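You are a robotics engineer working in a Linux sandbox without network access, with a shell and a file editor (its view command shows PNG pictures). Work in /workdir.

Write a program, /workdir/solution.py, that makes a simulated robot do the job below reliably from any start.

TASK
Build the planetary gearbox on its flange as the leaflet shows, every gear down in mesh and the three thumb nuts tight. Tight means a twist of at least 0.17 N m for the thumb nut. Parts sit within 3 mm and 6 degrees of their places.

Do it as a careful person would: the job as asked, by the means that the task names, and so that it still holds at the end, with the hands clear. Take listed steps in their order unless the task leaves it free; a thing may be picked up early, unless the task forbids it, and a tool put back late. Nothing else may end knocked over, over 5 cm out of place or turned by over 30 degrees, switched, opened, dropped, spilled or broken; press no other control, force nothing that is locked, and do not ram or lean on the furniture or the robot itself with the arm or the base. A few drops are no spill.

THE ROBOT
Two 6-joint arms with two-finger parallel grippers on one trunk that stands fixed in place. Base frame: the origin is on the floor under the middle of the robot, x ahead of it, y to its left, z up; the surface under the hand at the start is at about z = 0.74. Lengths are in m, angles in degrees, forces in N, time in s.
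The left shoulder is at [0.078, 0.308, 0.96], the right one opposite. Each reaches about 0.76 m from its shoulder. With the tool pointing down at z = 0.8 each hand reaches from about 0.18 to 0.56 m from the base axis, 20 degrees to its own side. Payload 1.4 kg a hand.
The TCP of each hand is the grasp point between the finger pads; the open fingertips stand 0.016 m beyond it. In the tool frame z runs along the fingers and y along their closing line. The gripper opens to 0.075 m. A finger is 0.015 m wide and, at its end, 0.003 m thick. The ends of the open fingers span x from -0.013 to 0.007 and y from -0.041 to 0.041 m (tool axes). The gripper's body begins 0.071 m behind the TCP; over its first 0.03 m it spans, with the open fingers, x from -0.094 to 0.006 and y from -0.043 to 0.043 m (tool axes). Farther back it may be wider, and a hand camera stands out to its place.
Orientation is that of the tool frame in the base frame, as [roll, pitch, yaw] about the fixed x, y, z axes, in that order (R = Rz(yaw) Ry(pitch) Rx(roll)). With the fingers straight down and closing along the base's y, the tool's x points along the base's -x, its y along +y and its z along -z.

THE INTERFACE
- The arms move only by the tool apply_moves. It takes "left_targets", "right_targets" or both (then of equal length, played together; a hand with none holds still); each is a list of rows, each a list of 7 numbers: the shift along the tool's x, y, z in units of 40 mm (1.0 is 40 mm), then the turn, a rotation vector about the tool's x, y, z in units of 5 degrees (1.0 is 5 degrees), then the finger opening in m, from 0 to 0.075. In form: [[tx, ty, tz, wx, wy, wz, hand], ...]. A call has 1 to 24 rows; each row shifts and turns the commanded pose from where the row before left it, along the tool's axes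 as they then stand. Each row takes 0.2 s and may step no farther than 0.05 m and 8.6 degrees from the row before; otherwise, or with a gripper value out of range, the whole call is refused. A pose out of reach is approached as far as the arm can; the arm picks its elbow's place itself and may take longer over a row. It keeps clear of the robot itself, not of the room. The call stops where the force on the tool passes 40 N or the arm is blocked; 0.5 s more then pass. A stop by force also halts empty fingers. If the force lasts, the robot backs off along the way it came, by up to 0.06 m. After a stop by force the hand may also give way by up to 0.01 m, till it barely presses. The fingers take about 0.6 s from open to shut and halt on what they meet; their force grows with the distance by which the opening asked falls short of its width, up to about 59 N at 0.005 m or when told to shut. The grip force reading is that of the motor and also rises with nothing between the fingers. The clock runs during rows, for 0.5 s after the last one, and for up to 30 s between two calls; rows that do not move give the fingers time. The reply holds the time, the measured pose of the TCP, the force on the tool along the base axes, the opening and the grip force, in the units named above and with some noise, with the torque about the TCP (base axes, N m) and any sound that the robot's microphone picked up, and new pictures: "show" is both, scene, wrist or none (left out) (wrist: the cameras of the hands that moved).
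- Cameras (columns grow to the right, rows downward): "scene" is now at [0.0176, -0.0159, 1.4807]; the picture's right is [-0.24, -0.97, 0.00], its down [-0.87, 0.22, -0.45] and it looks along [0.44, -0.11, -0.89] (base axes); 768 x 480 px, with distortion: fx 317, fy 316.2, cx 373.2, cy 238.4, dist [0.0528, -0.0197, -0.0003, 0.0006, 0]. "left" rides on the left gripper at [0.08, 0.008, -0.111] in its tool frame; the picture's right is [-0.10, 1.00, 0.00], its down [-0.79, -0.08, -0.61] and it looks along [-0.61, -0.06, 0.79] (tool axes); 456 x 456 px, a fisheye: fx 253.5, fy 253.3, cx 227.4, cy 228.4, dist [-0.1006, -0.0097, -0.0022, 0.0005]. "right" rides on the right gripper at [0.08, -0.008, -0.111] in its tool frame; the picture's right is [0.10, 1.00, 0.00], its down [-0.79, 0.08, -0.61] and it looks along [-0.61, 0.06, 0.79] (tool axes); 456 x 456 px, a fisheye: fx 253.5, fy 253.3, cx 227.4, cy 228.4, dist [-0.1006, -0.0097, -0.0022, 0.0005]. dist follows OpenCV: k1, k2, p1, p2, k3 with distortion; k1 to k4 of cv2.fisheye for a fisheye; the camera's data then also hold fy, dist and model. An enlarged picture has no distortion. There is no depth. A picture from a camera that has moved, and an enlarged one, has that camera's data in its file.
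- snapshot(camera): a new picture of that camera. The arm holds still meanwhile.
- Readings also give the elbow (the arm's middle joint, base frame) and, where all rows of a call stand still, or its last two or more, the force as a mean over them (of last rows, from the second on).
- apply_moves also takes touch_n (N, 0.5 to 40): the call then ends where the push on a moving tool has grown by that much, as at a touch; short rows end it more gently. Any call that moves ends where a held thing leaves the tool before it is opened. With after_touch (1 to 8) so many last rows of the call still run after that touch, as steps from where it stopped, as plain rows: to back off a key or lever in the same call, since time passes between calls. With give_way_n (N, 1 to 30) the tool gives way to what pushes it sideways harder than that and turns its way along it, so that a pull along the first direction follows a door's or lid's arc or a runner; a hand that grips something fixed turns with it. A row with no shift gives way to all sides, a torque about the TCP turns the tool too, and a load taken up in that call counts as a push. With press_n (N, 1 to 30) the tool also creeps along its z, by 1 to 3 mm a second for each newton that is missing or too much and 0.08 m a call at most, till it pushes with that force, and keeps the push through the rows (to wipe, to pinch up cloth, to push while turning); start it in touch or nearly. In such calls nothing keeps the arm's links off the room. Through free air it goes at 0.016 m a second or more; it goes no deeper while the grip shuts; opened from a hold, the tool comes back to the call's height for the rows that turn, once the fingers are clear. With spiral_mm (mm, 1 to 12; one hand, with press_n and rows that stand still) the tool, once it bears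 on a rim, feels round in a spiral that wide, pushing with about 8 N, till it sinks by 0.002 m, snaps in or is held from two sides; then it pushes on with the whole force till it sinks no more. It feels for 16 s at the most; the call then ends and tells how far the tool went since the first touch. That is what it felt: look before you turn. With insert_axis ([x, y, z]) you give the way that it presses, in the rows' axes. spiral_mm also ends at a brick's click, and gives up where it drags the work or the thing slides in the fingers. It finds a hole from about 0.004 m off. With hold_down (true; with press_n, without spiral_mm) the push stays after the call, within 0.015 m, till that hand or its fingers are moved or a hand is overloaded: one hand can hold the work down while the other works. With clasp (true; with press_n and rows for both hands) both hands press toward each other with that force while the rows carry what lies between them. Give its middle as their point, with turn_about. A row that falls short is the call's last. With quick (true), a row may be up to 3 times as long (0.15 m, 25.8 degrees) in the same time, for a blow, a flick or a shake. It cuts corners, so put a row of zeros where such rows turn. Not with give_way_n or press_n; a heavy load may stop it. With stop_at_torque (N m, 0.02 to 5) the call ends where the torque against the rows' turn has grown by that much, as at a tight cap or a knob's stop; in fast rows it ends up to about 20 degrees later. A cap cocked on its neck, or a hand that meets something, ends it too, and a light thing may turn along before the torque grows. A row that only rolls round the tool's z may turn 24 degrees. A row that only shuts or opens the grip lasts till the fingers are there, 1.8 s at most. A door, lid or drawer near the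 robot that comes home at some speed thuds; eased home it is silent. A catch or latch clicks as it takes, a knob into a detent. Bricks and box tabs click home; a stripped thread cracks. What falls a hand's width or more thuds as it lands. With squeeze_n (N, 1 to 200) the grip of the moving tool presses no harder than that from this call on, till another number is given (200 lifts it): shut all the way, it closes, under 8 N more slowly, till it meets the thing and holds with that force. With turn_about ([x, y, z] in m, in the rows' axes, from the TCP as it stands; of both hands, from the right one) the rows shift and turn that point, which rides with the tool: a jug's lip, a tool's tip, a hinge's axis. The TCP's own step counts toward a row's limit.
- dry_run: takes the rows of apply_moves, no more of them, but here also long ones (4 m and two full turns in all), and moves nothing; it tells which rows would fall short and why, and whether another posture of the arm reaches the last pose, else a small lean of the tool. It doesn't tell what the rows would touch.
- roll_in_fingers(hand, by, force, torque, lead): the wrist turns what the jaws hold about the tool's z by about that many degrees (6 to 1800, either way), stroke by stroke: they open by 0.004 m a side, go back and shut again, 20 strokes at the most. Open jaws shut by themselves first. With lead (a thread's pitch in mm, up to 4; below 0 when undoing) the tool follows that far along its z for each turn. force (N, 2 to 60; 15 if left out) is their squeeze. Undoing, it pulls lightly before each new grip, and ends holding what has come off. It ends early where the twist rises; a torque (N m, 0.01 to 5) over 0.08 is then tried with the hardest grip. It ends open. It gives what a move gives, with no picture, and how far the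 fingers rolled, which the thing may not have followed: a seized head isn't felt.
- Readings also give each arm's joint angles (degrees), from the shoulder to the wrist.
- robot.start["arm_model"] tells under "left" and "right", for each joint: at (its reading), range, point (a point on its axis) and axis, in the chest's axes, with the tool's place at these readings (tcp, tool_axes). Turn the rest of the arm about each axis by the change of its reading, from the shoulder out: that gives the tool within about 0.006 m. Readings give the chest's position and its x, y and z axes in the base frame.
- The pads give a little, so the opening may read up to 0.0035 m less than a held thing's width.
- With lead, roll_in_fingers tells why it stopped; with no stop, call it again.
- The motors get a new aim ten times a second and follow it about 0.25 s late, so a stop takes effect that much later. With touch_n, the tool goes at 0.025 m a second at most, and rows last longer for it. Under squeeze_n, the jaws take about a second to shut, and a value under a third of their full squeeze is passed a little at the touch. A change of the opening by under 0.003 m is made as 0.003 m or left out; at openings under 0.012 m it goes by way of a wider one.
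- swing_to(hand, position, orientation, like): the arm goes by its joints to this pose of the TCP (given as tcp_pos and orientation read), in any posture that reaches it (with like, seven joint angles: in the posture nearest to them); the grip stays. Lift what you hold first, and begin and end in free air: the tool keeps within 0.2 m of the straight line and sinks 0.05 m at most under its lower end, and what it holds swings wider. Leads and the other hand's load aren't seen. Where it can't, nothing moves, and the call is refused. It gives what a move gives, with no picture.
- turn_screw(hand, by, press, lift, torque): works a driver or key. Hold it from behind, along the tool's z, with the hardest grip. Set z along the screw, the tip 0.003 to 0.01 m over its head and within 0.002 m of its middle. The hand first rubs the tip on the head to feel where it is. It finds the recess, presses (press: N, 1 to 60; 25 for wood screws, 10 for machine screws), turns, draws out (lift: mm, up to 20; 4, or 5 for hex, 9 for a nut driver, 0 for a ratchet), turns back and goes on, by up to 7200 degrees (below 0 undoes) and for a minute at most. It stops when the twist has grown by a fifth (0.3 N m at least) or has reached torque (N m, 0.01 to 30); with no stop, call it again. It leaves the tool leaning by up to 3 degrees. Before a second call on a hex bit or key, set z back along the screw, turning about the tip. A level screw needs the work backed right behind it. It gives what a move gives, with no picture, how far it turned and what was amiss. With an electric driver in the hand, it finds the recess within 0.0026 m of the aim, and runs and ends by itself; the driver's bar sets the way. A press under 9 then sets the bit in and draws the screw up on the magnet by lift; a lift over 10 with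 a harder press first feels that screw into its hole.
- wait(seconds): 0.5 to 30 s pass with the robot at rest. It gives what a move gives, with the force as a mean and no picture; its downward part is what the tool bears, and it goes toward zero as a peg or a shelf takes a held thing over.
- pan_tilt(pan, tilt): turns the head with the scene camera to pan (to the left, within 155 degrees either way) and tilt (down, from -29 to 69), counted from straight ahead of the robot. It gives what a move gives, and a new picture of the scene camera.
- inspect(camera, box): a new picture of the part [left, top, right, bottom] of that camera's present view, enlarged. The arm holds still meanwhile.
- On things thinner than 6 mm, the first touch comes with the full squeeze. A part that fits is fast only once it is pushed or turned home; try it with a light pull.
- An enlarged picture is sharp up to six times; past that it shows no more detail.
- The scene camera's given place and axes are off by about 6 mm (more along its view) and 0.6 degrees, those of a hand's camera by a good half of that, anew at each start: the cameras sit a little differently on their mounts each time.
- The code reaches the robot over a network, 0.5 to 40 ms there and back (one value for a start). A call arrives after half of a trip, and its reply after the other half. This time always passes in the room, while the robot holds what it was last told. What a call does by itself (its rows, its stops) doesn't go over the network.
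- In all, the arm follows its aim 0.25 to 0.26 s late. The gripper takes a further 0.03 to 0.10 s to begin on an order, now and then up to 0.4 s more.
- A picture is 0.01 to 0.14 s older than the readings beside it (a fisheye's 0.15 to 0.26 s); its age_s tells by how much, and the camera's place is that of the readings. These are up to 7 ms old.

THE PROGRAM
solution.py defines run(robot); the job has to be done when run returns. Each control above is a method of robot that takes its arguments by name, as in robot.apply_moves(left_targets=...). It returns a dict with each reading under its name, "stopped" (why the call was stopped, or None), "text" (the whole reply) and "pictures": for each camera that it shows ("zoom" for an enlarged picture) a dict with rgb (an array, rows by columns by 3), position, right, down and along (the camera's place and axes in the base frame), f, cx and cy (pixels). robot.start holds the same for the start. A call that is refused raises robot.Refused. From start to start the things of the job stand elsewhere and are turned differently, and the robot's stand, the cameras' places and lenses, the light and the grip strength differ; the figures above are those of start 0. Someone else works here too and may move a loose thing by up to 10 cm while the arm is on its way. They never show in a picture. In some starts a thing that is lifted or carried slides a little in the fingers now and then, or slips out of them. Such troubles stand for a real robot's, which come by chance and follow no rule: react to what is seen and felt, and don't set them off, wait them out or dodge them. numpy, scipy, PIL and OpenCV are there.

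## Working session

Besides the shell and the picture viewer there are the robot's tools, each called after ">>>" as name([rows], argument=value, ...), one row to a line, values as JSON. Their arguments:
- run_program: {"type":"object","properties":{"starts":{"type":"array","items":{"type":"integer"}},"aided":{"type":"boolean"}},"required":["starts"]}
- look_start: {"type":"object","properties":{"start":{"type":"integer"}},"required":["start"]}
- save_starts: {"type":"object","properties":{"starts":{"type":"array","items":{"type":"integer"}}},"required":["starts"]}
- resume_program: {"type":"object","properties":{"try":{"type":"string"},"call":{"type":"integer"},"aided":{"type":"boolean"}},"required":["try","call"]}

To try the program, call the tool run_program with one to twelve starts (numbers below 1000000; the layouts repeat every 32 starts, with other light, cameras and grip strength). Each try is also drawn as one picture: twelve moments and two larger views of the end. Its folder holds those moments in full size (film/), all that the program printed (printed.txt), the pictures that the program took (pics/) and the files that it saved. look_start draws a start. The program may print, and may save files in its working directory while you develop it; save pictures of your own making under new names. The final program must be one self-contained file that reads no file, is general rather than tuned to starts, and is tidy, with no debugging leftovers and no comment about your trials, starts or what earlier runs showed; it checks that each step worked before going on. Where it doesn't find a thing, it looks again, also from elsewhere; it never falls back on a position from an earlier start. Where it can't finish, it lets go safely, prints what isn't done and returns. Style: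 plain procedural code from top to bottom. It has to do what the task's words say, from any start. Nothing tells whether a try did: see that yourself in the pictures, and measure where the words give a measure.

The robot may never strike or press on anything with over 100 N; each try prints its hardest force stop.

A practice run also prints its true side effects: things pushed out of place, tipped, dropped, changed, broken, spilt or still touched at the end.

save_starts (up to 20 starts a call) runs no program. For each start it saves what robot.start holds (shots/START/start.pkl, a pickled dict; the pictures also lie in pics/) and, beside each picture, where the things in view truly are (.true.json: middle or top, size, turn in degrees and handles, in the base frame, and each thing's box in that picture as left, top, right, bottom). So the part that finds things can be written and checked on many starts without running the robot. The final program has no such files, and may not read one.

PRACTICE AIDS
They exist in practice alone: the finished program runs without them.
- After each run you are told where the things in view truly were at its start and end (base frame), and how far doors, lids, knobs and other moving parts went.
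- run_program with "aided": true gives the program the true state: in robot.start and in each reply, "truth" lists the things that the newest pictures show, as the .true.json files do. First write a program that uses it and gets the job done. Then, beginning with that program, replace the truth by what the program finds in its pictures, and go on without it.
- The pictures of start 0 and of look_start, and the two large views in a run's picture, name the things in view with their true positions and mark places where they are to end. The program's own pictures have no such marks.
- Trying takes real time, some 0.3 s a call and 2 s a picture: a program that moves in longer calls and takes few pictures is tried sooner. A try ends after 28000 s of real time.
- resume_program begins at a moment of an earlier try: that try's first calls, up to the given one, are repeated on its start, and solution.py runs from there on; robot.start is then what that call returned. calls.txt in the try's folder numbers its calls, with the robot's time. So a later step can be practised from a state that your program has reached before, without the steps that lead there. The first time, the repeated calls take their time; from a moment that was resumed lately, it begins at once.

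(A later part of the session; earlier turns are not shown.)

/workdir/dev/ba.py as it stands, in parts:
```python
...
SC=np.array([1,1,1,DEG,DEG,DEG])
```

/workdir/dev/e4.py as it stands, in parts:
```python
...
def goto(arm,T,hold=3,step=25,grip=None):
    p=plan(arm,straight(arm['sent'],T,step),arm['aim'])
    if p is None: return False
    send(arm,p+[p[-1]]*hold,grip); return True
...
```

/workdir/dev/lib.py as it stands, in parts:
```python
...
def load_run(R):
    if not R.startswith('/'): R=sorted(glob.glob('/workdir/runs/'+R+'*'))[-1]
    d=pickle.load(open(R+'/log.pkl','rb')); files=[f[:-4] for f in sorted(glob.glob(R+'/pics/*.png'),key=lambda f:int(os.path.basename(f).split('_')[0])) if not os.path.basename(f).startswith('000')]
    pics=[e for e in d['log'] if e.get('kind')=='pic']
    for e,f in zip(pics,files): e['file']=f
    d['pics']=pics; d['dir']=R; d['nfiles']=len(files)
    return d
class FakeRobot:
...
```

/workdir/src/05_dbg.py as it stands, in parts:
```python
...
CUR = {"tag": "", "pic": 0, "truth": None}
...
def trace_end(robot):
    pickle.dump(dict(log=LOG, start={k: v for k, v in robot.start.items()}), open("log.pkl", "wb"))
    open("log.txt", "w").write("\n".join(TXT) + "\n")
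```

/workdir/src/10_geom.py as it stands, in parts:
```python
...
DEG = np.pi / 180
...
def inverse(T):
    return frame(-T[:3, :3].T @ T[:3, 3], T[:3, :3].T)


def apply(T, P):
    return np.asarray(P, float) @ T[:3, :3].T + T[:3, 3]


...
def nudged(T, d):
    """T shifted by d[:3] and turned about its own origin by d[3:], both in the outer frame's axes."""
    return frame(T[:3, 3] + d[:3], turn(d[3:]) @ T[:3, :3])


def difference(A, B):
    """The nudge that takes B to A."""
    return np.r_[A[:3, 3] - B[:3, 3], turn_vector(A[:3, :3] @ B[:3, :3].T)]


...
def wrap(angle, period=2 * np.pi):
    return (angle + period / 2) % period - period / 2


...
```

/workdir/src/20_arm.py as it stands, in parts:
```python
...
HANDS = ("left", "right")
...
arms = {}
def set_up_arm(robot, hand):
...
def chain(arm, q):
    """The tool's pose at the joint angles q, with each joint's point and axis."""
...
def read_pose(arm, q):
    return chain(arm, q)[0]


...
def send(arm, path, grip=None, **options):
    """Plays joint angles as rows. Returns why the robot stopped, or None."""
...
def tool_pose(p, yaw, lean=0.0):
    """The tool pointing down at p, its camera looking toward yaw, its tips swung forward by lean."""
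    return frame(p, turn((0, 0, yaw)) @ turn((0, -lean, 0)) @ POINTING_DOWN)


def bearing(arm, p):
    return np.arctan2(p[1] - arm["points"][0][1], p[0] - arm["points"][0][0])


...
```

```bash
cd /workdir && cat src/40_fit.py dev/lib.py dev/parts0.py dev/e4.py build.sh
```

```text
# ---------------------------------------------------------------- fitting shapes to the edges in pictures

def project(view, P):
    """Pixels of points given in the frame in which view["pose"] is the camera's pose."""
    C = (P - view["pose"][:3, 3]) @ view["pose"][:3, :3]
    depth = np.maximum(C[..., 2], 1e-6)
    x, y = C[..., 0] / depth, C[..., 1] / depth
    d = view["dist"]
    if view["model"] == "fisheye":
        r = np.hypot(C[..., 0], C[..., 1]) + 1e-9
        a = np.arctan2(r, C[..., 2])
        scale = a * (1 + d[0] * a ** 2 + d[1] * a ** 4 + d[2] * a ** 6 + d[3] * a ** 8) / r
        scale = np.where(a < 1.3, scale, 1e3)
        x, y = C[..., 0] * scale, C[..., 1] * scale
    elif view["model"] == "radial":
        r2 = np.minimum(x * x + y * y, 2.5)
        k = 1 + d[0] * r2 + d[1] * r2 ** 2 + d[4] * r2 ** 3
        x, y = x * k + 2 * d[2] * x * y + d[3] * (r2 + 2 * x * x), y * k + d[2] * (r2 + 2 * y * y) + 2 * d[3] * x * y
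    return np.stack([view["f"] * x + view["cx"], view["fy"] * y + view["cy"]], -1)


def make_view(picture, pose=None):
    axes = Rotation.from_matrix(np.array([picture["right"], picture["down"], picture["along"]]).T).as_matrix()
    given = frame(np.array(picture["position"]) * 1000, axes)
    image = np.asarray(picture["rgb"], np.float32)
    fine = np.abs(cv2.Sobel(cv2.GaussianBlur(image, (0, 0), 0.9), cv2.CV_32F, 1, 0, ksize=1)) / 2
    return {"given": given, "pose": given if pose is None else pose, "image": image, "f": picture["f"],
            "fy": picture.get("fy", picture["f"]), "cx": picture["cx"], "cy": picture["cy"],
            "model": picture.get("model"), "dist": picture.get("dist"), "blockers": [],
            "noise": max(0.35, float(np.percentile(norm(fine), 35)))}


def in_picture(view, pixels, margin=3):
    rows, columns = view["image"].shape[:2]
    return ((pixels[..., 0] > margin) & (pixels[..., 0] < columns - 1 - margin)
            & (pixels[..., 1] > margin) & (pixels[..., 1] < rows - 1 - margin))


def sample(image, pixels):
    grid = np.ascontiguousarray(pixels.reshape(-1, pixels.shape[-2], 2), np.float32)
    values = cv2.remap(image, grid, None, cv2.INTER_LINEAR, borderMode=cv2.BORDER_REPLICATE)
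    return values.reshape(pixels.shape[:-1] + image.shape[2:])


def seen(view, P, bodies):
    """Which points are in the picture and hidden neither by the bodies nor by the view's own blockers."""
    eye = view["pose"][:3, 3]
    free = in_picture(view, project(view, P))
    for s, T, grow in [(s, T, -0.12) for s, T in bodies] + view["blockers"]:
        back = inverse(T)
        free[free] = ~hidden_by(s, apply(back, P[free]), apply(back, eye), grow)
    return free


def visible_edges(view, group, T, others=()):
    """The edges that a view shows of a rigid group of (shape, place in T), in the frame of T."""
    points, tangents = [], []
    for s, place in group:
        P, D = outline(s, apply(inverse(T @ place), view["pose"][:3, 3]))
        points.append(apply(place, P))
        tangents.append(D @ place[:3, :3].T)
    P, D = np.vstack(points), np.vstack(tangents)
    free = seen(view, apply(T, P), [(s, T @ place) for s, place in group] + list(others))
    return P[free], D[free]


def pixels_and_normals(view, T, P, D):
    pixels = project(view, apply(T, P))
    along = unit(project(view, apply(T, P + 0.05 * D)) - pixels)
    return pixels, along[:, ::-1] * [1, -1]


def scale_at(view, p):
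    """Pixels per mm."""
    return view["f"] / norm(p - view["pose"][:3, 3])


def find_edges(view, pixels, normals, reach):
    """For each model point, the offset along its normal of the likeliest edge, and that edge's strength (0 to 1)."""
    half = int(np.ceil(reach)) + 3
    steps = np.arange(-half, half + 1.0)
    line = pixels[:, None] + steps[:, None] * normals[:, None]
    sideways = (normals[:, ::-1] * [1, -1])[:, None]
    profile = sum(sample(view["image"], line + k * sideways) for k in (-2, -1, 0, 1, 2)) / 5
    slope = norm((profile[:, 3:-1] - profile[:, 1:-3]) * 0.3 + (profile[:, 4:] - profile[:, :-4]) * 0.1)
    before, here, after = slope[:, :-2], slope[:, 1:-1], slope[:, 2:]
    offset = steps[3:-3] + 0.5 * (before - after) / np.minimum(before - 2 * here + after, -1e-6)
    excess = np.maximum(here - 1.2 * view["noise"], 0)
    strength = excess / (excess + 2.0 + view["noise"]) * ((here >= before) & (here > after))
    best = (strength * np.exp(-0.5 * (offset / (0.7 * reach)) ** 2)).argmax(1)
    rows = np.arange(len(pixels))
    return offset[rows, best].clip(-half, half), strength[rows, best]


def refine(views, group, T, prior, spread, others=(), reach=1.5):
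    """Pulls the pose T of a group onto the edges in the views, held by a prior pose with the given spread.

    Returns the pose, the share of its visible edges that the pictures confirm, and its covariance."""
    stiffness = np.diag(1 / np.asarray(spread, float) ** 2)
    support = 0.0
    for stage, fraction in enumerate((1, 1, 0.7, 0.5, 0.35, 0.25, 0.15, 0.1, 0.1)):
        if stage % 4 == 0:
            edges = [visible_edges(view, group, T, others) for view in views]
        rows, misses, strengths, widths = [], [], [], []
        for view, (P, D) in zip(views, edges):
            if len(P) == 0:
                continue
            pixels, normals = pixels_and_normals(view, T, P, D)
            width = max(2.0, reach * fraction * scale_at(view, T[:3, 3]))
            miss, strength = find_edges(view, pixels, normals, width)
            rows.append(np.stack([((project(view, apply(nudged(T, d), P)) - pixels) * normals).sum(1) / d.sum()
                                  for d in np.diag([0.01] * 3 + [1e-4] * 3)], 1))
            misses.append(miss)
            strengths.append(strength)
            widths.append(np.full(len(P), width))
        if sum(map(len, misses)) < 12:
            return T, 0.0, np.linalg.inv(stiffness)
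        J, miss, strength, width = map(np.concatenate, (rows, misses, strengths, widths))
        step = np.zeros(6)
        for _ in range(4):
            weight = strength / (1 + ((miss - J @ step) / (0.3 * width)) ** 2) ** 2 / (0.9 * width) ** 2
            H = J.T @ (J * weight[:, None]) + stiffness
            step = np.linalg.solve(H, J.T @ (weight * miss) + stiffness @ difference(prior, T))
        T = nudged(T, step)
        support = np.mean(np.minimum(2 * strength, 1) * np.exp(-0.5 * ((miss - J @ step) / 0.9) ** 2))
    return T, float(support), np.linalg.inv(H)


def edge_maps(view, blur):
    """For eight directions, how much each pixel looks like an edge across that direction, widened by blur pixels."""
    key = ("maps", round(blur))
    if key not in view:
        smooth = cv2.GaussianBlur(view["image"], (0, 0), 1.0)
        gx, gy = (cv2.Sobel(smooth, cv2.CV_32F, dx, 1 - dx) / 8 for dx in (1, 0))
        xx, xy, yy = (cv2.GaussianBlur((a * b).sum(2), (0, 0), 0.8) for a, b in ((gx, gx), (gx, gy), (gy, gy)))
        maps = []
        for a in np.arange(8) * np.pi / 8:
            across = (xx + yy + np.cos(2 * a) * (xx - yy)) / 2 + np.sin(2 * a) * xy
            edge = np.sqrt(across.clip(0)) - 1.6 * np.sqrt((xx + yy - across).clip(0)) - 0.5 * view["noise"]
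            edge = (edge.clip(0) / (edge.clip(0) + 1.5 + view["noise"])).astype(np.float32)
            if key[1] >= 1:
                edge = cv2.dilate(edge, cv2.getStructuringElement(cv2.MORPH_ELLIPSE, (2 * (key[1] // 2) + 1,) * 2))
                edge = cv2.GaussianBlur(edge, (0, 0), 0.5 * key[1])
            maps.append(edge)
        view[key] = np.array(maps)
    return view[key]


def sweep(views, group, T, shifts, yaws, step, others=()):
    """Scores of the group at T shifted by each of shifts and turned about its own axis by each of yaws."""
    scores = np.zeros((len(yaws), len(shifts)))
    for i, yaw in enumerate(yaws):
        U, count = T @ upright(yaw=yaw), 0
        for view in views:
            P, D = visible_edges(view, group, U, others)
            if len(P) == 0:
                continue
            pick = np.linspace(0, len(P) - 1, min(len(P), 260)).astype(int)
            normals = pixels_and_normals(view, U, P[pick], D[pick])[1]
            way = np.round(np.arctan2(normals[:, 1], normals[:, 0]) / (np.pi / 8)).astype(int) % 8
            maps = edge_maps(view, 0.6 * step * scale_at(view, T[:3, 3]))
            pixels = project(view, apply(U, P[pick]) + shifts[:, None])
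            inside = in_picture(view, pixels, 0)
            pixels = np.round(np.where(inside[..., None], pixels, 0)).astype(int)
            scores[i] += (maps[way, pixels[..., 1], pixels[..., 0]] * inside).mean(1) * len(P)
            count += len(P)
        scores[i] /= max(count, 30)
    return scores


def disc_of_shifts(radius, step, heights=(0,)):
    line = np.arange(-np.ceil(radius / step), np.ceil(radius / step) + 1) * step
    grid = np.stack(np.meshgrid(line, line, np.array(heights, float)), -1).reshape(-1, 3)
    return grid[norm(grid[:, :2]) <= radius + 0.01]


def search(views, group, T, shifts, yaws, step, spread, others=(), tries=3):
    """Sweeps round T, refines the best few distinct candidates and returns the best fit."""
    scores = sweep(views, group, T, shifts, yaws, step, others)
    fits = []
    for _ in range(tries):
        i, j = np.unravel_index(scores.argmax(), scores.shape)
        if scores[i, j] <= 0:
            break
        start = shifted(T @ upright(yaw=yaws[i]), shifts[j])
        prior = shifted(start, [0, 0, -shifts[j][2]])
        fits.append(refine(views, group, start, prior, spread, others, reach=max(1.0, 1.2 * step)))
        scores[max(0, i - 1):i + 2, norm(shifts - shifts[j]) < 2.3 * step] = 0
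    return max(fits, key=lambda fit: fit[1]) if fits else (T, 0.0, np.diag(np.square(spread)))
import glob,json,pickle,sys,os
for _f in sorted(glob.glob('/workdir/src/*.py')): exec(compile(open(_f).read(),_f,'exec'))
exec(open('/workdir/dev/plot.py').read())
np.set_printoptions(precision=2,suppress=True,linewidth=200)
def load_pic(path):
    j=json.load(open(path+'.json')); j['rgb']=cv2.imread(path+'.png')[:,:,::-1].copy(); return j
def overlay(view,items,k=2,crop=None,others=()):
    im=cv2.resize(view['image'][:,:,::-1].clip(0,255).astype(np.uint8),None,fx=k,fy=k,interpolation=cv2.INTER_CUBIC); allp=[]
    for n,(g,T) in enumerate(items):
        P,D=visible_edges(view,g,T,others)
        if not len(P): continue
        px=project(view,apply(T,P)); allp.append(px)
        for u in px: cv2.circle(im,(int(((u[0]+.5)*k-.5)*8),int(((u[1]+.5)*k-.5)*8)),7,[(0,255,0),(255,0,255),(255,255,0),(0,0,255)][n%4],-1,cv2.LINE_AA,3)
    if crop and allp:
        a=np.vstack(allp)*k; c=(a.min(0)+a.max(0))/2; w=(a.max(0)-a.min(0)).max()*.58
        im=cv2.warpAffine(im,np.array([[1,0,w-c[0]],[0,1,w-c[1]]])*crop/(2*w),(crop,crop),flags=cv2.INTER_AREA)
    return im
KEY={'gearbox flange':'flange','bronze bush':'bush','blue output carrier':'blue','orange sun carrier':'orange','ring gear':'ring','planet gear':'planet','red sun gear':'red','gearbox cover':'cover','thumb nut':'nut','carrier holder':'holder'}
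I4=np.eye(4)
def load_run(R):
    if not R.startswith('/'): R=sorted(glob.glob('/workdir/runs/'+R+'*'))[-1]
    d=pickle.load(open(R+'/log.pkl','rb')); files=[f[:-4] for f in sorted(glob.glob(R+'/pics/*.png'),key=lambda f:int(os.path.basename(f).split('_')[0])) if not os.path.basename(f).startswith('000')]
    pics=[e for e in d['log'] if e.get('kind')=='pic']
    for e,f in zip(pics,files): e['file']=f
    d['pics']=pics; d['dir']=R; d['nfiles']=len(files)
    return d
class FakeRobot:
    def __init__(s,start): s.start=start
def truthT(t): return upright(t['centre'][0]*1000,t['centre'][1]*1000,740,t['yaw']*DEG)
HULL=True
DIM=dict(
 fR=60,fH=20,fb=15,fbc=1,fbz=10,fb2=9.5,sR=49,sr=2.5,sH=103,sc=0.8,
 bR=19,bH=17.6,bz=10,br=14.8,bb=8,bbc=1,
 cR=29,cz=23,ct=7.5,csr=7.8,pR=24,pr=4,ph=16,pc=1.3,pcz=2,oz=17,
 rR=42,rH=26,lr=6.5,hr=2.8,rroot=38.5,lw=8,rtip=35,rph=0.01,rtw=0.9,gtw=.8,gtt=12.8,sRr=49,sRc=49,vhole=3,vlr=6.5,vlw=8,
 groot=9.5,gtip=13.5,gH=18,gb=4.2,gbc=5.2,gw=1.65,gbz=1,gcz=2,
 dr=4.5,dH=48,dc=1.3,dgH=18,
 vR=42,vH=15,vhr=12,vhH=27,vb=5,vlH=12,vin=38.5,
 nR=11.8,nH=13,nz=3,nr=7.5,nb=2.5)
THIRDS=np.array([90,210,330])*DEG
def add_pin(s,r,lo,hi,c,cz,at=(0,0)):
    add_tube(s,r,lo,hi-cz,at); add_tube(s,r-c,hi-cz,hi,at,wall=False); add_circle(s,r-c,hi,at); add_circle(s,r,lo,at)
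def add_gear(s,d,lo,hi,bore=0,ph=0,tip=None):
    tip=tip or d['gtip']; root=d['groot']; w=d['gw']; c=d['gcz']
    add_tube(s,root,lo,hi,bore=bore,wall=False)
    for k in range(12):
        T=upright(yaw=ph+k*30*DEG)
        prof=[(root-0.3,-w),(root+1.5,-w),(tip,-0.4),(tip,0.4),(root+1.5,w),(root-0.3,w)]
        pts=[(x,y,z) for x,y in prof for z in (lo+c,hi-c)]+[(x,y,z) for x,y in ((root-0.3,-0.8),(tip-0.7,0),(root-0.3,0.8)) for z in (lo,hi)]
        HULL and add_hull(s,apply(T,pts))
        add_line(s,apply(T,[(root+.2,-d['gtw'],hi),(d['gtt'],0,hi),(root+.2,d['gtw'],hi)]))
        add_circle(s,root,hi,span=(ph+(k*30+7)*DEG,ph+(k*30+23)*DEG))
def mk_part(n,d):
    s=shape()
    if n=='flange':
        add_tube(s,d['fR'],d['fbz'],d['fH'],bore=d['fb']); add_tube(s,d['fR'],0,d['fbz'],bore=d['fb2'])
        add_circle(s,d['fR'],d['fH']); add_circle(s,d['fR'],0); add_circle(s,d['fb']+d['fbc'],d['fH']); add_circle(s,d['fb'],d['fbz']); add_circle(s,d['fb2'],d['fbz'])
        for a in THIRDS: add_pin(s,d['sr'],d['fH'],d['sH'],d['sc'],d['sc'],polar(d['sR'],a))
    if n=='bush':
        add_tube(s,d['bR'],d['bz'],d['bH'],bore=d['bb']); add_tube(s,d['br'],0,d['bz'],bore=d['bb'])
        add_circle(s,d['bR'],d['bH']); add_circle(s,d['bR'],d['bz']); add_circle(s,d['bb']+d['bbc'],d['bH']); add_circle(s,d['br'],0.5)
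    if n in('blue','orange'):
        z=d['cz'] if n=='blue' else d['oz']
        add_tube(s,d['cR'],z,z+d['ct']); add_circle(s,d['cR'],z); add_circle(s,d['cR'],z+d['ct'])
        for a in THIRDS: add_pin(s,d['pr'],z+d['ct'],z+d['ct']+d['ph'],d['pc'],d['pcz'],polar(d['pR'],a))
        if n=='blue': add_tube(s,d['csr'],0,z)
    if n in('ring','cover'):
        d=dict(d,sR=d['sRr']) if n=='ring' else dict(d,sR=d['sRc'],hr=d['vhole'],lr=d['vlr'],lw=d['vlw'])
        R,H,LH=(d['rR'],d['rH'],d['rH']) if n=='ring' else (d['vR'],d['vH'],d['vlH'])
        if n=='ring': add_tube(s,R,0,H,bore=d['rroot'])
        else: s['walls'].append((0,0,R,0,H))
        for a in THIRDS:
            at=polar(d['sR'],a); T=upright(yaw=a); x=np.sqrt(R*R-d['lw']**2); g=np.arcsin(d['lw']/R)
            for z in (0,LH):
                add_circle(s,d['lr'],z,at,(a-80*DEG,a+80*DEG))
                for sg in(1,-1): add_line(s,apply(T,[(d['sR']+d['lr']*.17,sg*d['lr']*.985,z),(x,sg*d['lw'],z)]))
            for z in (0,H): add_circle(s,R,z,span=(a+g,a+120*DEG-g))
            add_circle(s,d['hr'],LH,at)
            if n=='ring':
                add_tube(s,d['lr'],0,LH,at,bore=d['hr']); HULL and add_hull(s,apply(T,[(u,sg*v,z) for u,v in((x,d['lw']),(d['sR']-d['hr'],d['lr'])) for sg in(1,-1) for z in(0,LH)]))
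        if n=='ring':
            add_tube(s,R-1,14,H-2,bore=35.5,wall=False)
            for k in range(36):
                a=(k*10+d['rph'])*DEG; add_line(s,apply(upright(yaw=a),[(d['rroot']-.2,-d['rtw'],H),(d['rtip'],0,H),(d['rroot']-.2,d['rtw'],H)]),1.4); add_circle(s,d['rroot'],H,span=(a+2.5*DEG,a+7.5*DEG))
        if n=='cover':
            add_tube(s,d['vhr'],H,d['vhH'],bore=d['vb']); add_circle(s,d['vhr'],H); add_circle(s,d['vhr'],d['vhH']); add_circle(s,d['vb'],d['vhH'])
    if n=='planet':
        add_gear(s,d,0,d['gH'],d['gb']); add_circle(s,d['gbc'],d['gH']); add_circle(s,d['gb'],d['gH']-d['gbz'])
    if n=='red':
        add_gear(s,d,0,d['dgH']); add_pin(s,d['dr'],d['dgH'],d['dH'],d['dc'],2)
    if n=='nut':
        add_tube(s,d['nR'],d['nz'],d['nH'],bore=d['nb']); add_tube(s,d['nr'],0,d['nz']); add_circle(s,d['nR'],d['nH']); add_circle(s,d['nR'],d['nz']); add_circle(s,d['nb'],d['nH']); add_circle(s,d['nr'],0)
    return finished(s)
def okq(arm,q): return (q>arm['limits'][:,0]+.07).all() and (q<arm['limits'][:,1]-.07).all() and q[2]>0.35
def plan(arm,Ts,q):
    out=[]
    for T in Ts:
        q,ok=solve_joints(arm,T,q,read_pose)
        if not ok or not okq(arm,q): return None
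        out.append(q)
    return out
def goto(arm,T,hold=3,step=25,grip=None):
    p=plan(arm,straight(arm['sent'],T,step),arm['aim'])
    if p is None: return False
    send(arm,p+[p[-1]]*hold,grip); return True
def zoom(robot,cam,p,half,**more):
    if cam=='scene': v=make_view(robot.start['pictures']['scene']); lo=40; W,H=768,480
    else: a=arms[cam]; v=dict(a['lens'],pose=read_pose(a,a['q'])@a['mount']); lo=38; W=H=456
    u=project(v,np.array(p)); w=max(lo,half*scale_at(v,p)); w2=w*W/H
    r=robot.inspect(camera=cam,box=[int(max(0,u[0]-w2)),int(max(0,u[1]-w)),int(min(W,u[0]+w2)),int(min(H,u[1]+w))]); trace_picture(cam,r,**more); return r
def run(robot):
    for h in HANDS: set_up_arm(robot,h)
    rng=np.random.default_rng(1)
    try:
        tr=robot.start['truth']
        for h in HANDS:
            a=arms[h]; goto(a,tool_pose([280,a['side']*330,1000],0)); goto(a,tool_pose([200,a['side']*520,1000],a['side']*50*DEG))
        CUR['tag']='scene'
        for i,t in enumerate(tr): zoom(robot,'scene',np.array(t['centre'])*1000,max(t['size'])*600+10,idx=i)
        for h in HANDS:
            a=arms[h]; s=a['side']
            goto(a,tool_pose([330,s*300,930],0))
            targets=[i for i,t in enumerate(tr) if t['name']=='gearbox flange' or (t['name']=='ring gear' and s*t['centre'][1]>0)]
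            n=0; CUR['tag']='cal'
            while n<44:
                i=targets[0] if n<28 else targets[-1]; c=np.array(tr[i]['centre'])*1000
                p=np.array([rng.uniform(280,560),c[1]+s*rng.uniform(-60,200),rng.uniform(885,940)])
                T=tool_pose(p,bearing(a,p)+rng.uniform(-100,100)*DEG,rng.choice([0,0,0,rng.uniform(-15,40)])*DEG)@frame(R=turn([rng.normal()*.06,0,0]))
                if norm(difference(T,a['sent'])[3:])>1.5: continue
                v=dict(a['lens'],pose=T@a['mount']); u=project(v,c)
                if not(120<u[0]<336 and 90<u[1]<215) or T[0,3]+100>tr[0]['centre'][0]*1000+130: continue
                if not goto(a,T): continue
                zoom(robot,h,c,80 if i==0 else 70,idx=i); n+=1
                if n==14:
                    CUR['tag']='lash'; q0=a['aim'].copy()
                    for x in (1,2,1,0,-1,-2,-1,0,1,2):
                        send(a,[q0+x*DEG*np.array([1,-1.5,1,1.3,1.3,1.3])]*4); zoom(robot,h,c,80,idx=i)
                    CUR['tag']='cal'
            goto(a,tool_pose([360,s*400,960],0)); CUR['tag']='finger'
            for g in (75,55,35,15):
                send(a,[a['aim']]*6,g); r=robot.inspect(camera=h,box=[107,160,347,400]); trace_picture(h,r)
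                r=robot.inspect(camera=h,box=[int(227-g*1.1-22),150,int(227+g*1.1+22),int(150+g*2.2+44)]); trace_picture(h,r)
            goto(a,tool_pose([280,s*330,1000],0),grip=75); goto(a,tool_pose([200,s*520,1000],s*50*DEG))
    finally: trace_end(robot)
#!/bin/bash
# build.sh [extra files]  -> debug build;  build.sh final -> stripped build
cd /workdir
if [ "$1" = final ]; then cat $(grep -L '^#DBGFILE' src/*.py) | grep -v '#DBG' > solution.py
else cat src/*.py "$@" > solution.py; fi
python3 -m py_compile solution.py && wc -l solution.py; date
```

View /workdir/start0/pics/000_scene.png

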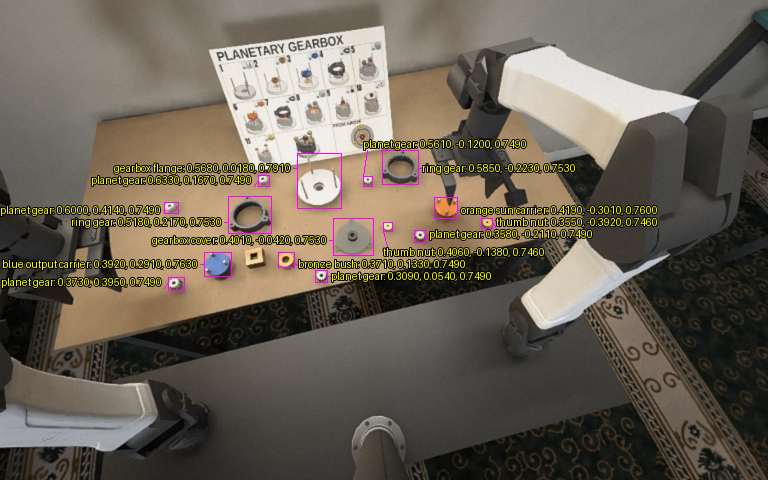

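```bash
cd /workdir && cat dev/plot.py dev/ba.py dev/g.py && python3 -c "
import pickle
d=pickle.load(open('/tmp/dim.pkl','rb')); print({k:round(float(v),2) for k,v in d.items()})
f=pickle.load(open('/tmp/fits3.pkl','rb')); print(len(f)); print(f[0].keys()); print(f[0]['e'].keys())
"; cp /tmp/dim.pkl /tmp/fits3.pkl dev/; ls /tmp/*.py /tmp/*.pkl; ls runs; ls shots/0 shots/0/pics; head -c 1500 shots/0/pics/000_scene.true.json
```

```text
import numpy as np, cv2
COL=[(200,0,0),(0,0,220),(0,150,0),(200,0,200),(0,160,200),(100,100,0),(0,0,0)]
def panel(series,title='',w=420,h=300,line=True):
    im=np.full((h,w,3),255,np.uint8)
    X=np.concatenate([s[0] for s in series]);Y=np.concatenate([s[1] for s in series])
    x0,x1,y0,y1=X.min(),X.max(),Y.min(),Y.max()
    x1+=1e-9;y1+=1e-9
    f=lambda x,y:(int(45+(x-x0)/(x1-x0)*(w-55)),int(h-22-(y-y0)/(y1-y0)*(h-45)))
    def ticks(a,b):
        st=10**np.floor(np.log10((b-a)/2.5)); st*= 5 if (b-a)/st>15 else 2 if (b-a)/st>8 else 1
        return np.arange(np.ceil(a/st)*st,b,st)
    for t in ticks(x0,x1): cv2.line(im,f(t,y0),f(t,y1),(225,225,225)); cv2.putText(im,f'{t:.3g}',(f(t,y0)[0]-8,h-6),0,.35,(0,0,0))
    for t in ticks(y0,y1): cv2.line(im,f(x0,t),f(x1,t),(225,225,225)); cv2.putText(im,f'{t:.3g}',(2,f(x0,t)[1]+4),0,.35,(0,0,0))
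    for k,s in enumerate(series):
        P=[f(a,b) for a,b in zip(s[0],s[1])]
        for i,p in enumerate(P):
            cv2.circle(im,p,2,COL[k%7],-1)
            if i and line: cv2.line(im,P[i-1],p,COL[k%7],1,cv2.LINE_AA)
    cv2.putText(im,title,(50,14),0,.45,(0,0,0))
    return im
def grid(ims,n,path):
    h=max(i.shape[0] for i in ims); w=max(i.shape[1] for i in ims)
    ims=[cv2.copyMakeBorder(i,0,h-i.shape[0],0,w-i.shape[1],cv2.BORDER_CONSTANT) for i in ims]
    while len(ims)%n: ims.append(np.zeros_like(ims[0]))
    cv2.imwrite(path,np.vstack([np.hstack(ims[i:i+n]) for i in range(0,len(ims),n)]))
# generic bundle adjustment of edge models: fn(params,k) -> (P,D) in camera-pose frame for view k
def bundle(views,fn,x,x0,sig,uses,vis,reaches,eps=None):
    for reach in reaches:
        H=np.diag(1/sig**2); b=(x0-x)/sig**2; sup=[]
        for k,v in enumerate(views):
            P,D=fn(x,k); m=vis(x,k,P); 
            if m.sum()<10: sup.append(0); continue
            px,n=pixels_and_normals(v,I4,P[m],D[m]); w=max(2,reach*scale_at(v,P[m].mean(0)))
            miss,st=find_edges(v,px,n,w); J=np.zeros((m.sum(),len(uses[k])))
            for c,j in enumerate(uses[k]):
                for e in (1e-3,-1e-3,1e-5):
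                    y=x.copy(); y[j]+=e; Q=fn(y,k)[0]
                    if len(Q)==len(P): J[:,c]=((project(v,Q[m])-px)*n).sum(1)/e; break
            wt=st/(1+(miss/(0.35*w))**2)**2/(0.5*w)**2
            H[np.ix_(uses[k],uses[k])]+=J.T@(J*wt[:,None]); b[uses[k]]+=J.T@(wt*miss)
            sup.append(np.mean(np.minimum(2*st,1)*np.exp(-.5*(miss/.9)**2)))
        x=x+np.linalg.solve(H,b)
    return x,np.sqrt(np.diag(np.linalg.inv(H))),np.array(sup)
SC=np.array([1,1,1,DEG,DEG,DEG])
import sys,glob; sys.path.insert(0,'/workdir/dev')
from plot import *
R=sys.argv[1]
if R=='last': R=sorted(glob.glob('/workdir/runs/*'))[-1]
grid([cv2.imread(R+'/'+n+'.png') for n in sys.argv[3:]],int(sys.argv[2]),'/tmp/p.png')
{'fR': 60.0, 'fH': 19.82, 'fb': 14.83, 'fbc': 0.34, 'fbz': 9.74, 'fb2': 9.96, 'sR': 49.11, 'sr': 2.43, 'sH': 103.22, 'sc': 1.04, 'bR': 19.0, 'bH': 17.53, 'bz': 9.17, 'br': 14.41, 'bb': 8.56, 'bbc': 1.0, 'cR': 28.93, 'cz': 23.0, 'ct': 7.83, 'csr': 7.9, 'pR': 24.0, 'pr': 3.98, 'ph': 15.77, 'pc': 1.39, 'pcz': 2.0, 'oz': 17.0, 'rR': 43.96, 'rH': 25.93, 'lr': 7.97, 'hr': 2.81, 'rroot': 38.32, 'lw': 9.01, 'rtip': 35.51, 'rph': 0.14, 'rtw': 0.01, 'gtw': 0.96, 'gtt': 13.36, 'sRr': 49.0, 'sRc': 49.0, 'vhole': 2.89, 'vlr': 7.99, 'vlw': 9.01, 'groot': 9.5, 'gtip': 13.5, 'gH': 18.03, 'gb': 4.09, 'gbc': 5.08, 'gw': 1.65, 'gbz': 0.92, 'gcz': 2.0, 'dr': 4.82, 'dH': 47.61, 'dc': 1.61, 'dgH': 18.4, 'vR': 43.99, 'vH': 15.04, 'vhr': 12.97, 'vhH': 27.01, 'vb': 5.44, 'vlH': 15.01, 'vin': 38.5, 'nR': 11.8, 'nH': 12.8, 'nz': 3.8, 'nr': 7.45, 'nb': 2.79}
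371
dict_keys(['s', 'n', 'e', 'T', 'F', 'sup', 'pose', 'blk'])
dict_keys(['kind', 'tag', 'camera', 'n', 'q', 'aim', 'width', 'idx', 'file'])
/tmp/a.py
/tmp/dim.pkl
/tmp/fits.pkl
/tmp/fits2.pkl
/tmp/fits3.pkl
/tmp/m.py
001_start0
003_start0
004_start0
004_start1
005_start0
006_start0
007_start3
007_start4
007_start6
shots/0:
pics
start.pkl

shots/0/pics:
000_left.json
000_left.png
000_left.true.json
000_right.json
000_right.png
000_right.true.json
000_scene.json
000_scene.png
000_scene.true.json
{"time_s": 0.0, "things": [{"name": "gearbox flange", "centre": [0.568, 0.018, 0.791], "size": [0.12, 0.12, 0.103], "yaw": 42.0, "tilt": 0, "foot_top_z": [0.74, 0.843], "box": [297, 153, 341, 208]}, {"name": "bronze bush", "centre": [0.371, 0.133, 0.749], "size": [0.038, 0.038, 0.018], "yaw": 156.0, "tilt": 0, "foot_top_z": [0.74, 0.757], "box": [278, 252, 294, 267]}, {"name": "blue output carrier", "centre": [0.392, 0.291, 0.763], "size": [0.058, 0.058, 0.046], "yaw": 165.0, "tilt": 0, "foot_top_z": [0.74, 0.786], "box": [204, 252, 231, 276]}, {"name": "orange sun carrier", "centre": [0.419, -0.301, 0.76], "size": [0.058, 0.058, 0.04], "yaw": -49.0, "tilt": 0, "foot_top_z": [0.74, 0.78], "box": [434, 197, 457, 218]}, {"name": "ring gear", "centre": [0.518, 0.217, 0.753], "size": [0.101, 0.101, 0.026], "yaw": 28.0, "tilt": 0, "foot_top_z": [0.74, 0.766], "box": [228, 196, 271, 233]}, {"name": "planet gear", "centre": [0.633, 0.167, 0.749], "size": [0.027, 0.027, 0.018], "yaw": -30.0, "tilt": 0, "foot_top_z": [0.74, 0.758], "box": [258, 175, 269, 186]}, {"name": "planet gear", "centre": [0.373, 0.395, 0.749], "size": [0.027, 0.027, 0.018], "yaw": -77.0, "tilt": 0, "foot_top_z": [0.74, 0.758], "box": [168, 277, 184, 290]}, {"name": "planet gear", "centre": [0.6, 0.414, 0.749], "size":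 [0.027, 0.027, 0.018], "yaw": -66.0, "tilt": 0, "foot_top_z": [0.74, 0.758], "box": [164, 202, 178, 213]}, {"name": "ring gear", "centre": [0.585, -0.223, 0.753], "size": [0.101, 0.101, 0.026], "y
```

```bash
cd /workdir && cat /tmp/a.py | head -60; cat /tmp/m.py | head -40; python3 - <<'E'
exec(open('/workdir/dev/lib.py').read())
d=load_run('007_start3'); 
for h in HANDS:
    m=d['start']['arm_model'][h]
    for k,v in m.items(): print(h,k,np.array(v).round(4).tolist())
E
```

```text
exec(open('dev/lib.py').read()); exec(open('dev/parts0.py').read()); exec(open('dev/ba.py').read())
DIM.update(pickle.load(open('/tmp/dim.pkl','rb')))
O=pickle.load(open('/tmp/fits2.pkl','rb')); M={n:mk_part(n,DIM) for n in('flange','ring')}
for o in O:
    if o['e']['tag'] in('cal','lash'):
        v=make_view(load_pic(o['e']['file']),o['pose']); v['blockers']=o['blk']; g=[(M[o['n']],I4)]
        F,s,C=search([v],g,o['F'],disc_of_shifts(8,2,(-12,-8,-4,0,4,8)),[0],2,[20,20,20,.03,.03,.1],tries=4)
        o['F'],o['sup'],o['C']=refine([v],g,F,F,[20,20,20,.06,.06,.1],reach=2)
pickle.dump(O,open('/tmp/fits3.pkl','wb'))
print(np.array([o['sup'] for o in O if o['n']=='ring']))
import cv2, numpy as np, json, pickle
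ims=[]
for s in range(12):
    d=pickle.load(open(f'shots/{s}/start.pkl','rb'))
    im=d['pictures']['scene']['rgb'][:,:,::-1].copy()
    cv2.putText(im,str(s),(10,30),0,1,(0,255,255),2)
    ims.append(im)
    t=json.load(open(f'shots/{s}/pics/000_scene.true.json'))
    print(s, d['left_tcp_pos'], d['right_tcp_pos'], d['head pan, tilt'], d['chest position'], d['pictures']['scene']['position'],d['pictures']['scene']['f'])
    print('   ', '; '.join(f"{x['name'].replace('gearbox ','').replace(' gear','').replace(' output carrier','').replace(' sun carrier','').replace('thumb ','').replace('bronze ','')} {x['centre']} {x['yaw']:.0f}" for x in t['things']))
for k in range(2):
    a=ims[k*6:k*6+6]
    cv2.imwrite(f'/tmp/mont{k}.png',np.vstack([np.hstack(a[i*2:i*2+2]) for i in range(3)]))
left at [31.41, 16.69, 0.0, 81.01, 81.81, 89.41, 31.15]
left range [[-148.0, 173.0], [-88.0, 118.0], [0.0, 0.0], [2.0, 175.0], [-88.0, 88.0], [2.0, 178.0], [-118.0, 118.0]]
left point [[0.06, 0.3, -0.0409], [0.0771, 0.2896, 0.0], [0.0771, 0.2896, 0.0], [0.1418, 0.25, 0.2529], [0.3559, 0.1193, 0.2795], [0.3901, 0.0984, 0.2058], [0.3565, 0.1186, 0.1702]]
left axis [[0.0, 0.0, -1.0], [0.5211, 0.8535, 0.0], [0.0, 0.0, 0.0], [0.5211, 0.8535, 0.0], [0.5211, 0.8535, 0.0], [0.8535, -0.5211, 0.0085], [-0.0019, 0.0131, 0.9999]]Traceback (most recent call last):
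  File "<stdin>", line 5, in <module>
numpy._core._exceptions._UFuncOutputCastingError: Cannot cast ufunc 'multiply' output from dtype('float64') to dtype('bool') with casting rule 'same_kind'
```

```bash
cd /workdir && cat > dev/cal1.py <<'E'
exec(open('/workdir/dev/lib.py').read()); exec(open('/workdir/dev/ba.py').read())
from scipy.optimize import least_squares
O=pickle.load(open('/workdir/dev/fits3.pkl','rb'))
def levers(a,q):
    T,P,A=chain(a,q); hand=apply(T,[-30,0,-110]); 
    lev=lambda j,p: -np.cross(A[j],p-P[j])[2]/300
    return np.array([lev(1,hand),lev(1,P[2]),lev(2,hand),lev(3,hand),lev(4,hand),lev(5,hand)])
for s in (3,4,6):
    d=load_run('007_start%d'%s)
    for h in HANDS:
        set_up_arm(FakeRobot(d['start']),h); a=arms[h]
        D=[o for o in O if o['s']==s and o['e']['camera']==h and o['e']['tag'] in('cal','lash') and o['sup']>0.72]
        mount=inverse(read_pose(a,D[0]['e']['q'][h]))@D[0]['pose']
        def res(x,use,full=False):
            r=[];R=[]
            for o in D:
                q=o['e']['q'][h]; L=levers(a,q); dq=x[:6]*DEG
                if 's' in use: dq=dq+DEG*np.array([0,x[6]*L[0]+x[7]*L[1],x[8]*L[2],x[9]*L[3],x[10]*L[4],x[11]*L[5]])
                if 'p' in use: dq=dq+x[12:18]*(o['e']['aim'][h]-q)
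                M=mount
                if 'm' in use: M=nudged(mount,x[18:24]*SC)
                cam=read_pose(a,q+dq)@M; k=24+(0 if o['n']=='flange' else 4)
                T=nudged(o['T'],[x[k],x[k+1],x[k+2],0,0,x[k+3]*DEG])
                pred=o['pose']@inverse(cam)@T
                e=difference(o['F'],pred); e[5]=wrap(e[5],120*DEG); C=o['C']+np.diag((np.array([.15,.15,.15,.1,.1,.1])*SC)**2)
                r.append(np.linalg.solve(np.linalg.cholesky(C),e)); R.append(e/SC)
            if full: return np.array(R)
            sig=np.r_[[3]*6,[3]*6,[.5]*6,[1,1,1,.5,.5,.5],[.4,.4,.1,.4]*2]
            return np.r_[np.concatenate(r),x/sig]
        print(s,h,len(D),'raw rms',np.sqrt((res(np.zeros(32),'',True)**2).mean(0)))
        for use in ('','s','sm','spm'):
            f=least_squares(res,np.zeros(32),args=(use,),loss='soft_l1',max_nfev=15); R=res(f.x,use,True)
            print('  %-4s'%use,'rms',np.sqrt((R**2).mean(0)),'off',f.x[:6],'sag',f.x[6:12] if 's' in use else '')
        print('     play',f.x[12:18],'mount',f.x[18:24],'obj',f.x[24:])
E
time python3 dev/cal1.py
```

```text
3 left 52 raw rms [8.93 8.84 5.9  1.24 2.38 1.19]
       rms [0.86 1.01 0.86 0.22 0.18 0.15] off [-0.11 -0.71  0.75 -2.67 -0.23 -1.13] sag 
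  s    rms [0.76 0.88 0.45 0.18 0.26 0.16] off [ 0.11 -1.35  1.1  -2.8  -0.18 -1.17] sag [-0.48  1.54  0.47  1.32  1.97  0.12]
  sm   rms [0.69 0.87 0.49 0.18 0.26 0.16] off [ 0.03 -1.02  1.09 -2.65 -0.26 -0.76] sag [-0.61  1.52  0.25  1.42  1.45  0.11]
  spm  rms [0.54 0.78 0.31 0.18 0.23 0.1 ] off [ 0.13 -1.37  0.8  -2.78 -0.24 -0.63] sag [-0.26  1.29  0.75  0.51  1.08  0.02]
     play [-0.36 -0.07 -0.07 -0.09 -0.13 -0.08] mount [ 0.34  0.07 -0.58 -0.15 -0.11  0.45] obj [ 4.39 -0.    0.13 -0.01 -1.58 -2.04  0.18  0.11]
3 right 49 raw rms [2.38 6.63 3.1  0.58 1.66 0.3 ]
       rms [0.88 1.18 0.84 0.2  0.23 0.21] off [ 0.8  -0.07  0.3  -1.78  0.34 -0.42] sag 
  s    rms [0.81 1.08 0.58 0.22 0.3  0.21] off [ 0.51 -1.45  1.55 -2.08  0.29 -0.38] sag [ 0.06  1.05 -0.26  1.9   1.66 -0.11]
  sm   rms [0.82 1.09 0.55 0.21 0.36 0.22] off [ 0.44 -1.13  1.09 -1.92  0.1   0.06] sag [-0.34  1.44  0.27  1.6   2.15  0.02]
  spm  rms [0.46 0.47 0.49 0.21 0.33 0.1 ] off [ 0.47 -1.28  1.17 -1.89  0.09  0.05] sag [ 0.21  0.77 -0.36  1.68  2.65 -0.17]
     play [-0.49 -0.02 -0.   -0.07 -0.19 -0.2 ] mount [-0.92  0.5   0.22  0.28  0.13 -0.39] obj [ 1.88  1.72  0.16  0.51  9.2   3.07 -0.14  0.46]
4 left 51 raw rms [6.93 7.1  3.44 0.95 2.82 2.52]
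       rms [0.96 1.18 0.99 0.26 0.21 0.18] off [ 1.66 -0.82  1.04 -2.47  1.48 -2.26] sag 
  s    rms [0.81 0.81 0.64 0.29 0.29 0.18] off [ 1.12 -2.41  2.25 -2.77  1.46 -2.21] sag [0.03 1.46 0.01 1.87 4.24 1.37]
  sm   rms [0.81 0.88 0.64 0.25 0.24 0.18] off [ 1.41 -2.01  1.38 -2.85  1.46 -1.57] sag [-0.12  1.48  1.01  0.06  1.74  0.02]
  spm  rms [0.76 1.24 0.81 0.28 0.52 0.12] off [ 1.24 -1.18  0.55 -1.84  1.3  -1.01] sag [-0.06  0.87  0.56  0.36  0.06  0.01]
     play [-0.4  -0.07 -0.06 -0.09 -0.13 -0.14] mount [ 0.45 -0.03 -0.19 -0.5  -0.15  1.1 ] obj [-0.65 -1.33  0.53 -0.68  1.24  1.9  -0.37 -0.72]
4 right 52 raw rms [5.87 7.14 5.99 1.27 1.19 1.55]
       rms [1.09 1.37 1.14 0.36 0.3  0.21] off [-0.69 -0.32  1.19  0.75 -0.51 -1.87] sag 
  s    rms [1.02 1.26 0.95 0.29 0.34 0.21] off [-0.69 -1.14  1.87  0.94 -0.51 -1.88] sag [ 0.13  0.75 -0.75  2.87  0.7  -0.21]
  sm   rms [0.96 1.23 0.96 0.31 0.34 0.22] off [-0.7  -2.1   3.49  0.98 -0.54 -1.73] sag [ 1.24 -0.31 -2.65  4.27  0.44 -0.19]
  spm  rms [0.63 0.76 0.86 0.27 0.21 0.12] off [-0.75 -0.22  0.41  1.16 -0.4  -1.52] sag [ 0.25  0.19 -0.25  1.84  1.61 -0.01]
     play [-0.51 -0.05 -0.02 -0.1  -0.19 -0.19] mount [-0.49 -0.16 -0.65  0.04 -0.01 -0.44] obj [-3.15 -2.14  0.49 -0.42  1.18  0.26 -0.87 -0.13]
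6 left 49 raw rms [7.71 9.17 6.1  2.3  2.26 2.51]
       rms [1.12 1.21 0.72 0.26 0.22 0.18] off [-1.19 -0.53  1.33  0.64 -3.31 -3.4 ] sag 
  s    rms [1.06 1.27 0.78 0.33 0.16 0.18] off [-1.44  0.34  0.08  0.92 -3.39 -3.41] sag [-0.13  0.08  0.2   2.33 -0.73  0.11]
  sm   rms [0.92 1.02 0.66 0.23 0.21 0.17] off [-1.35 -0.63  1.18  0.82 -3.36 -3.02] sag [ 0.22  0.09 -0.32  2.76  1.36  0.28]
  spm  rms [1.61 1.49 0.82 0.33 0.26 0.14] off [-1.29  0.48 -1.44  1.16 -3.23 -2.36] sag [ 0.86 -0.92  0.45  1.2  -0.12  0.01]
     play [-0.65 -0.07  0.01 -0.16 -0.3  -0.11] mount [-0.52  0.82 -0.56  0.03 -0.12  0.5 ] obj [ 1.4  -0.82  0.11  0.99 -3.22  0.2  -0.49  0.64]
6 right 50 raw rms [4.6  2.54 1.6  0.74 0.46 1.7 ]
       rms [1.04 1.4  1.02 0.33 0.25 0.99] off [-0.34 -0.16  0.64 -0.79 -0.45  1.52] sag 
  s    rms [0.85 1.28 0.79 0.23 0.29 0.99] off [-0.34 -2.77  3.97 -0.98 -0.45  1.41] sag [ 1.9  -1.11 -3.15  4.25  1.17 -2.08]
  sm   rms [0.81 1.21 0.8  0.25 0.28 0.99] off [-0.41 -2.63  3.89 -0.8  -0.59  1.67] sag [ 1.96 -1.25 -3.33  4.57  1.37 -0.89]
  spm  rms [0.61 0.6  0.7  0.23 0.27 0.96] off [-0.58  0.17  0.18 -0.65 -0.55  1.89] sag [-0.17  0.36  0.03  1.43  0.2  -0.  ]
     play [-0.49 -0.06 -0.04 -0.07 -0.15 -0.15] mount [-0.07  0.92 -0.91  0.27 -0.1  -0.26] obj [ 3.41  1.01  0.09 -0.43 -4.78  0.01 -0.41 -0.73]
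real	3m11.840s
user	3m43.080s
sys	0m0.068s
```

```bash
cd /workdir
sed -n '1,16p' dev/e4.py > dev/helpers.py
cat > dev/e5.py <<'E'
def run(robot):
    for h in HANDS: set_up_arm(robot,h)
    rng=np.random.default_rng(1)
    try:
        a=arms['left']; p=np.array([400,100,880.])
        goto(a,tool_pose(p,bearing(a,p)))
        q0=a['aim'].copy(); PL=np.array([.5,1.25,.75,.8,.8,.75])*DEG; S=np.array([1,1,-1,1,1,1])
        CUR['tag']='ramp'
        for x in list(np.arange(0,3,.08))+list(np.arange(3,-1,-.08)): send(a,[q0+x*S*DEG]*3)
        CUR['tag']='step'
        for sg in (1,-1):
          for s in (.3,.6,1.2):
            q=q0-sg*S*3*DEG; send(a,[q0,q]+[q]*3); q=q0-sg*S*DEG*.5; send(a,[q]*5)
            for k in range(5): q=q+sg*S*s*DEG; send(a,[q]*5)
        CUR['tag']='rand'
        for k in range(120):
            pl=PL+rng.uniform(-.1,1.0,6)*DEG; sg=np.where(rng.random(6)<0.5-(a['q']-q0)*15,1,-1)
            q=a['q']+sg*pl; send(a,[q]*4)
            if k%2: CUR['tag']='centre'; send(a,[a['q'].copy()]*3); CUR['tag']='rand'
        for n in (1,2):
          CUR['tag']='pulse%d'%n
          for k in range(100):
            pl=PL+rng.uniform(-.1,1.5,6)*DEG; sg=np.where(rng.random(6)<0.5-(a['q']-q0)*15,1,-1)
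            q=a['q'].copy(); send(a,[q+sg*pl]*n+[q]*3)
    finally: trace_end(robot)
E
./build.sh dev/helpers.py dev/e5.py
```

```text
554 solution.py
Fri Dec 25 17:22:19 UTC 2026
```

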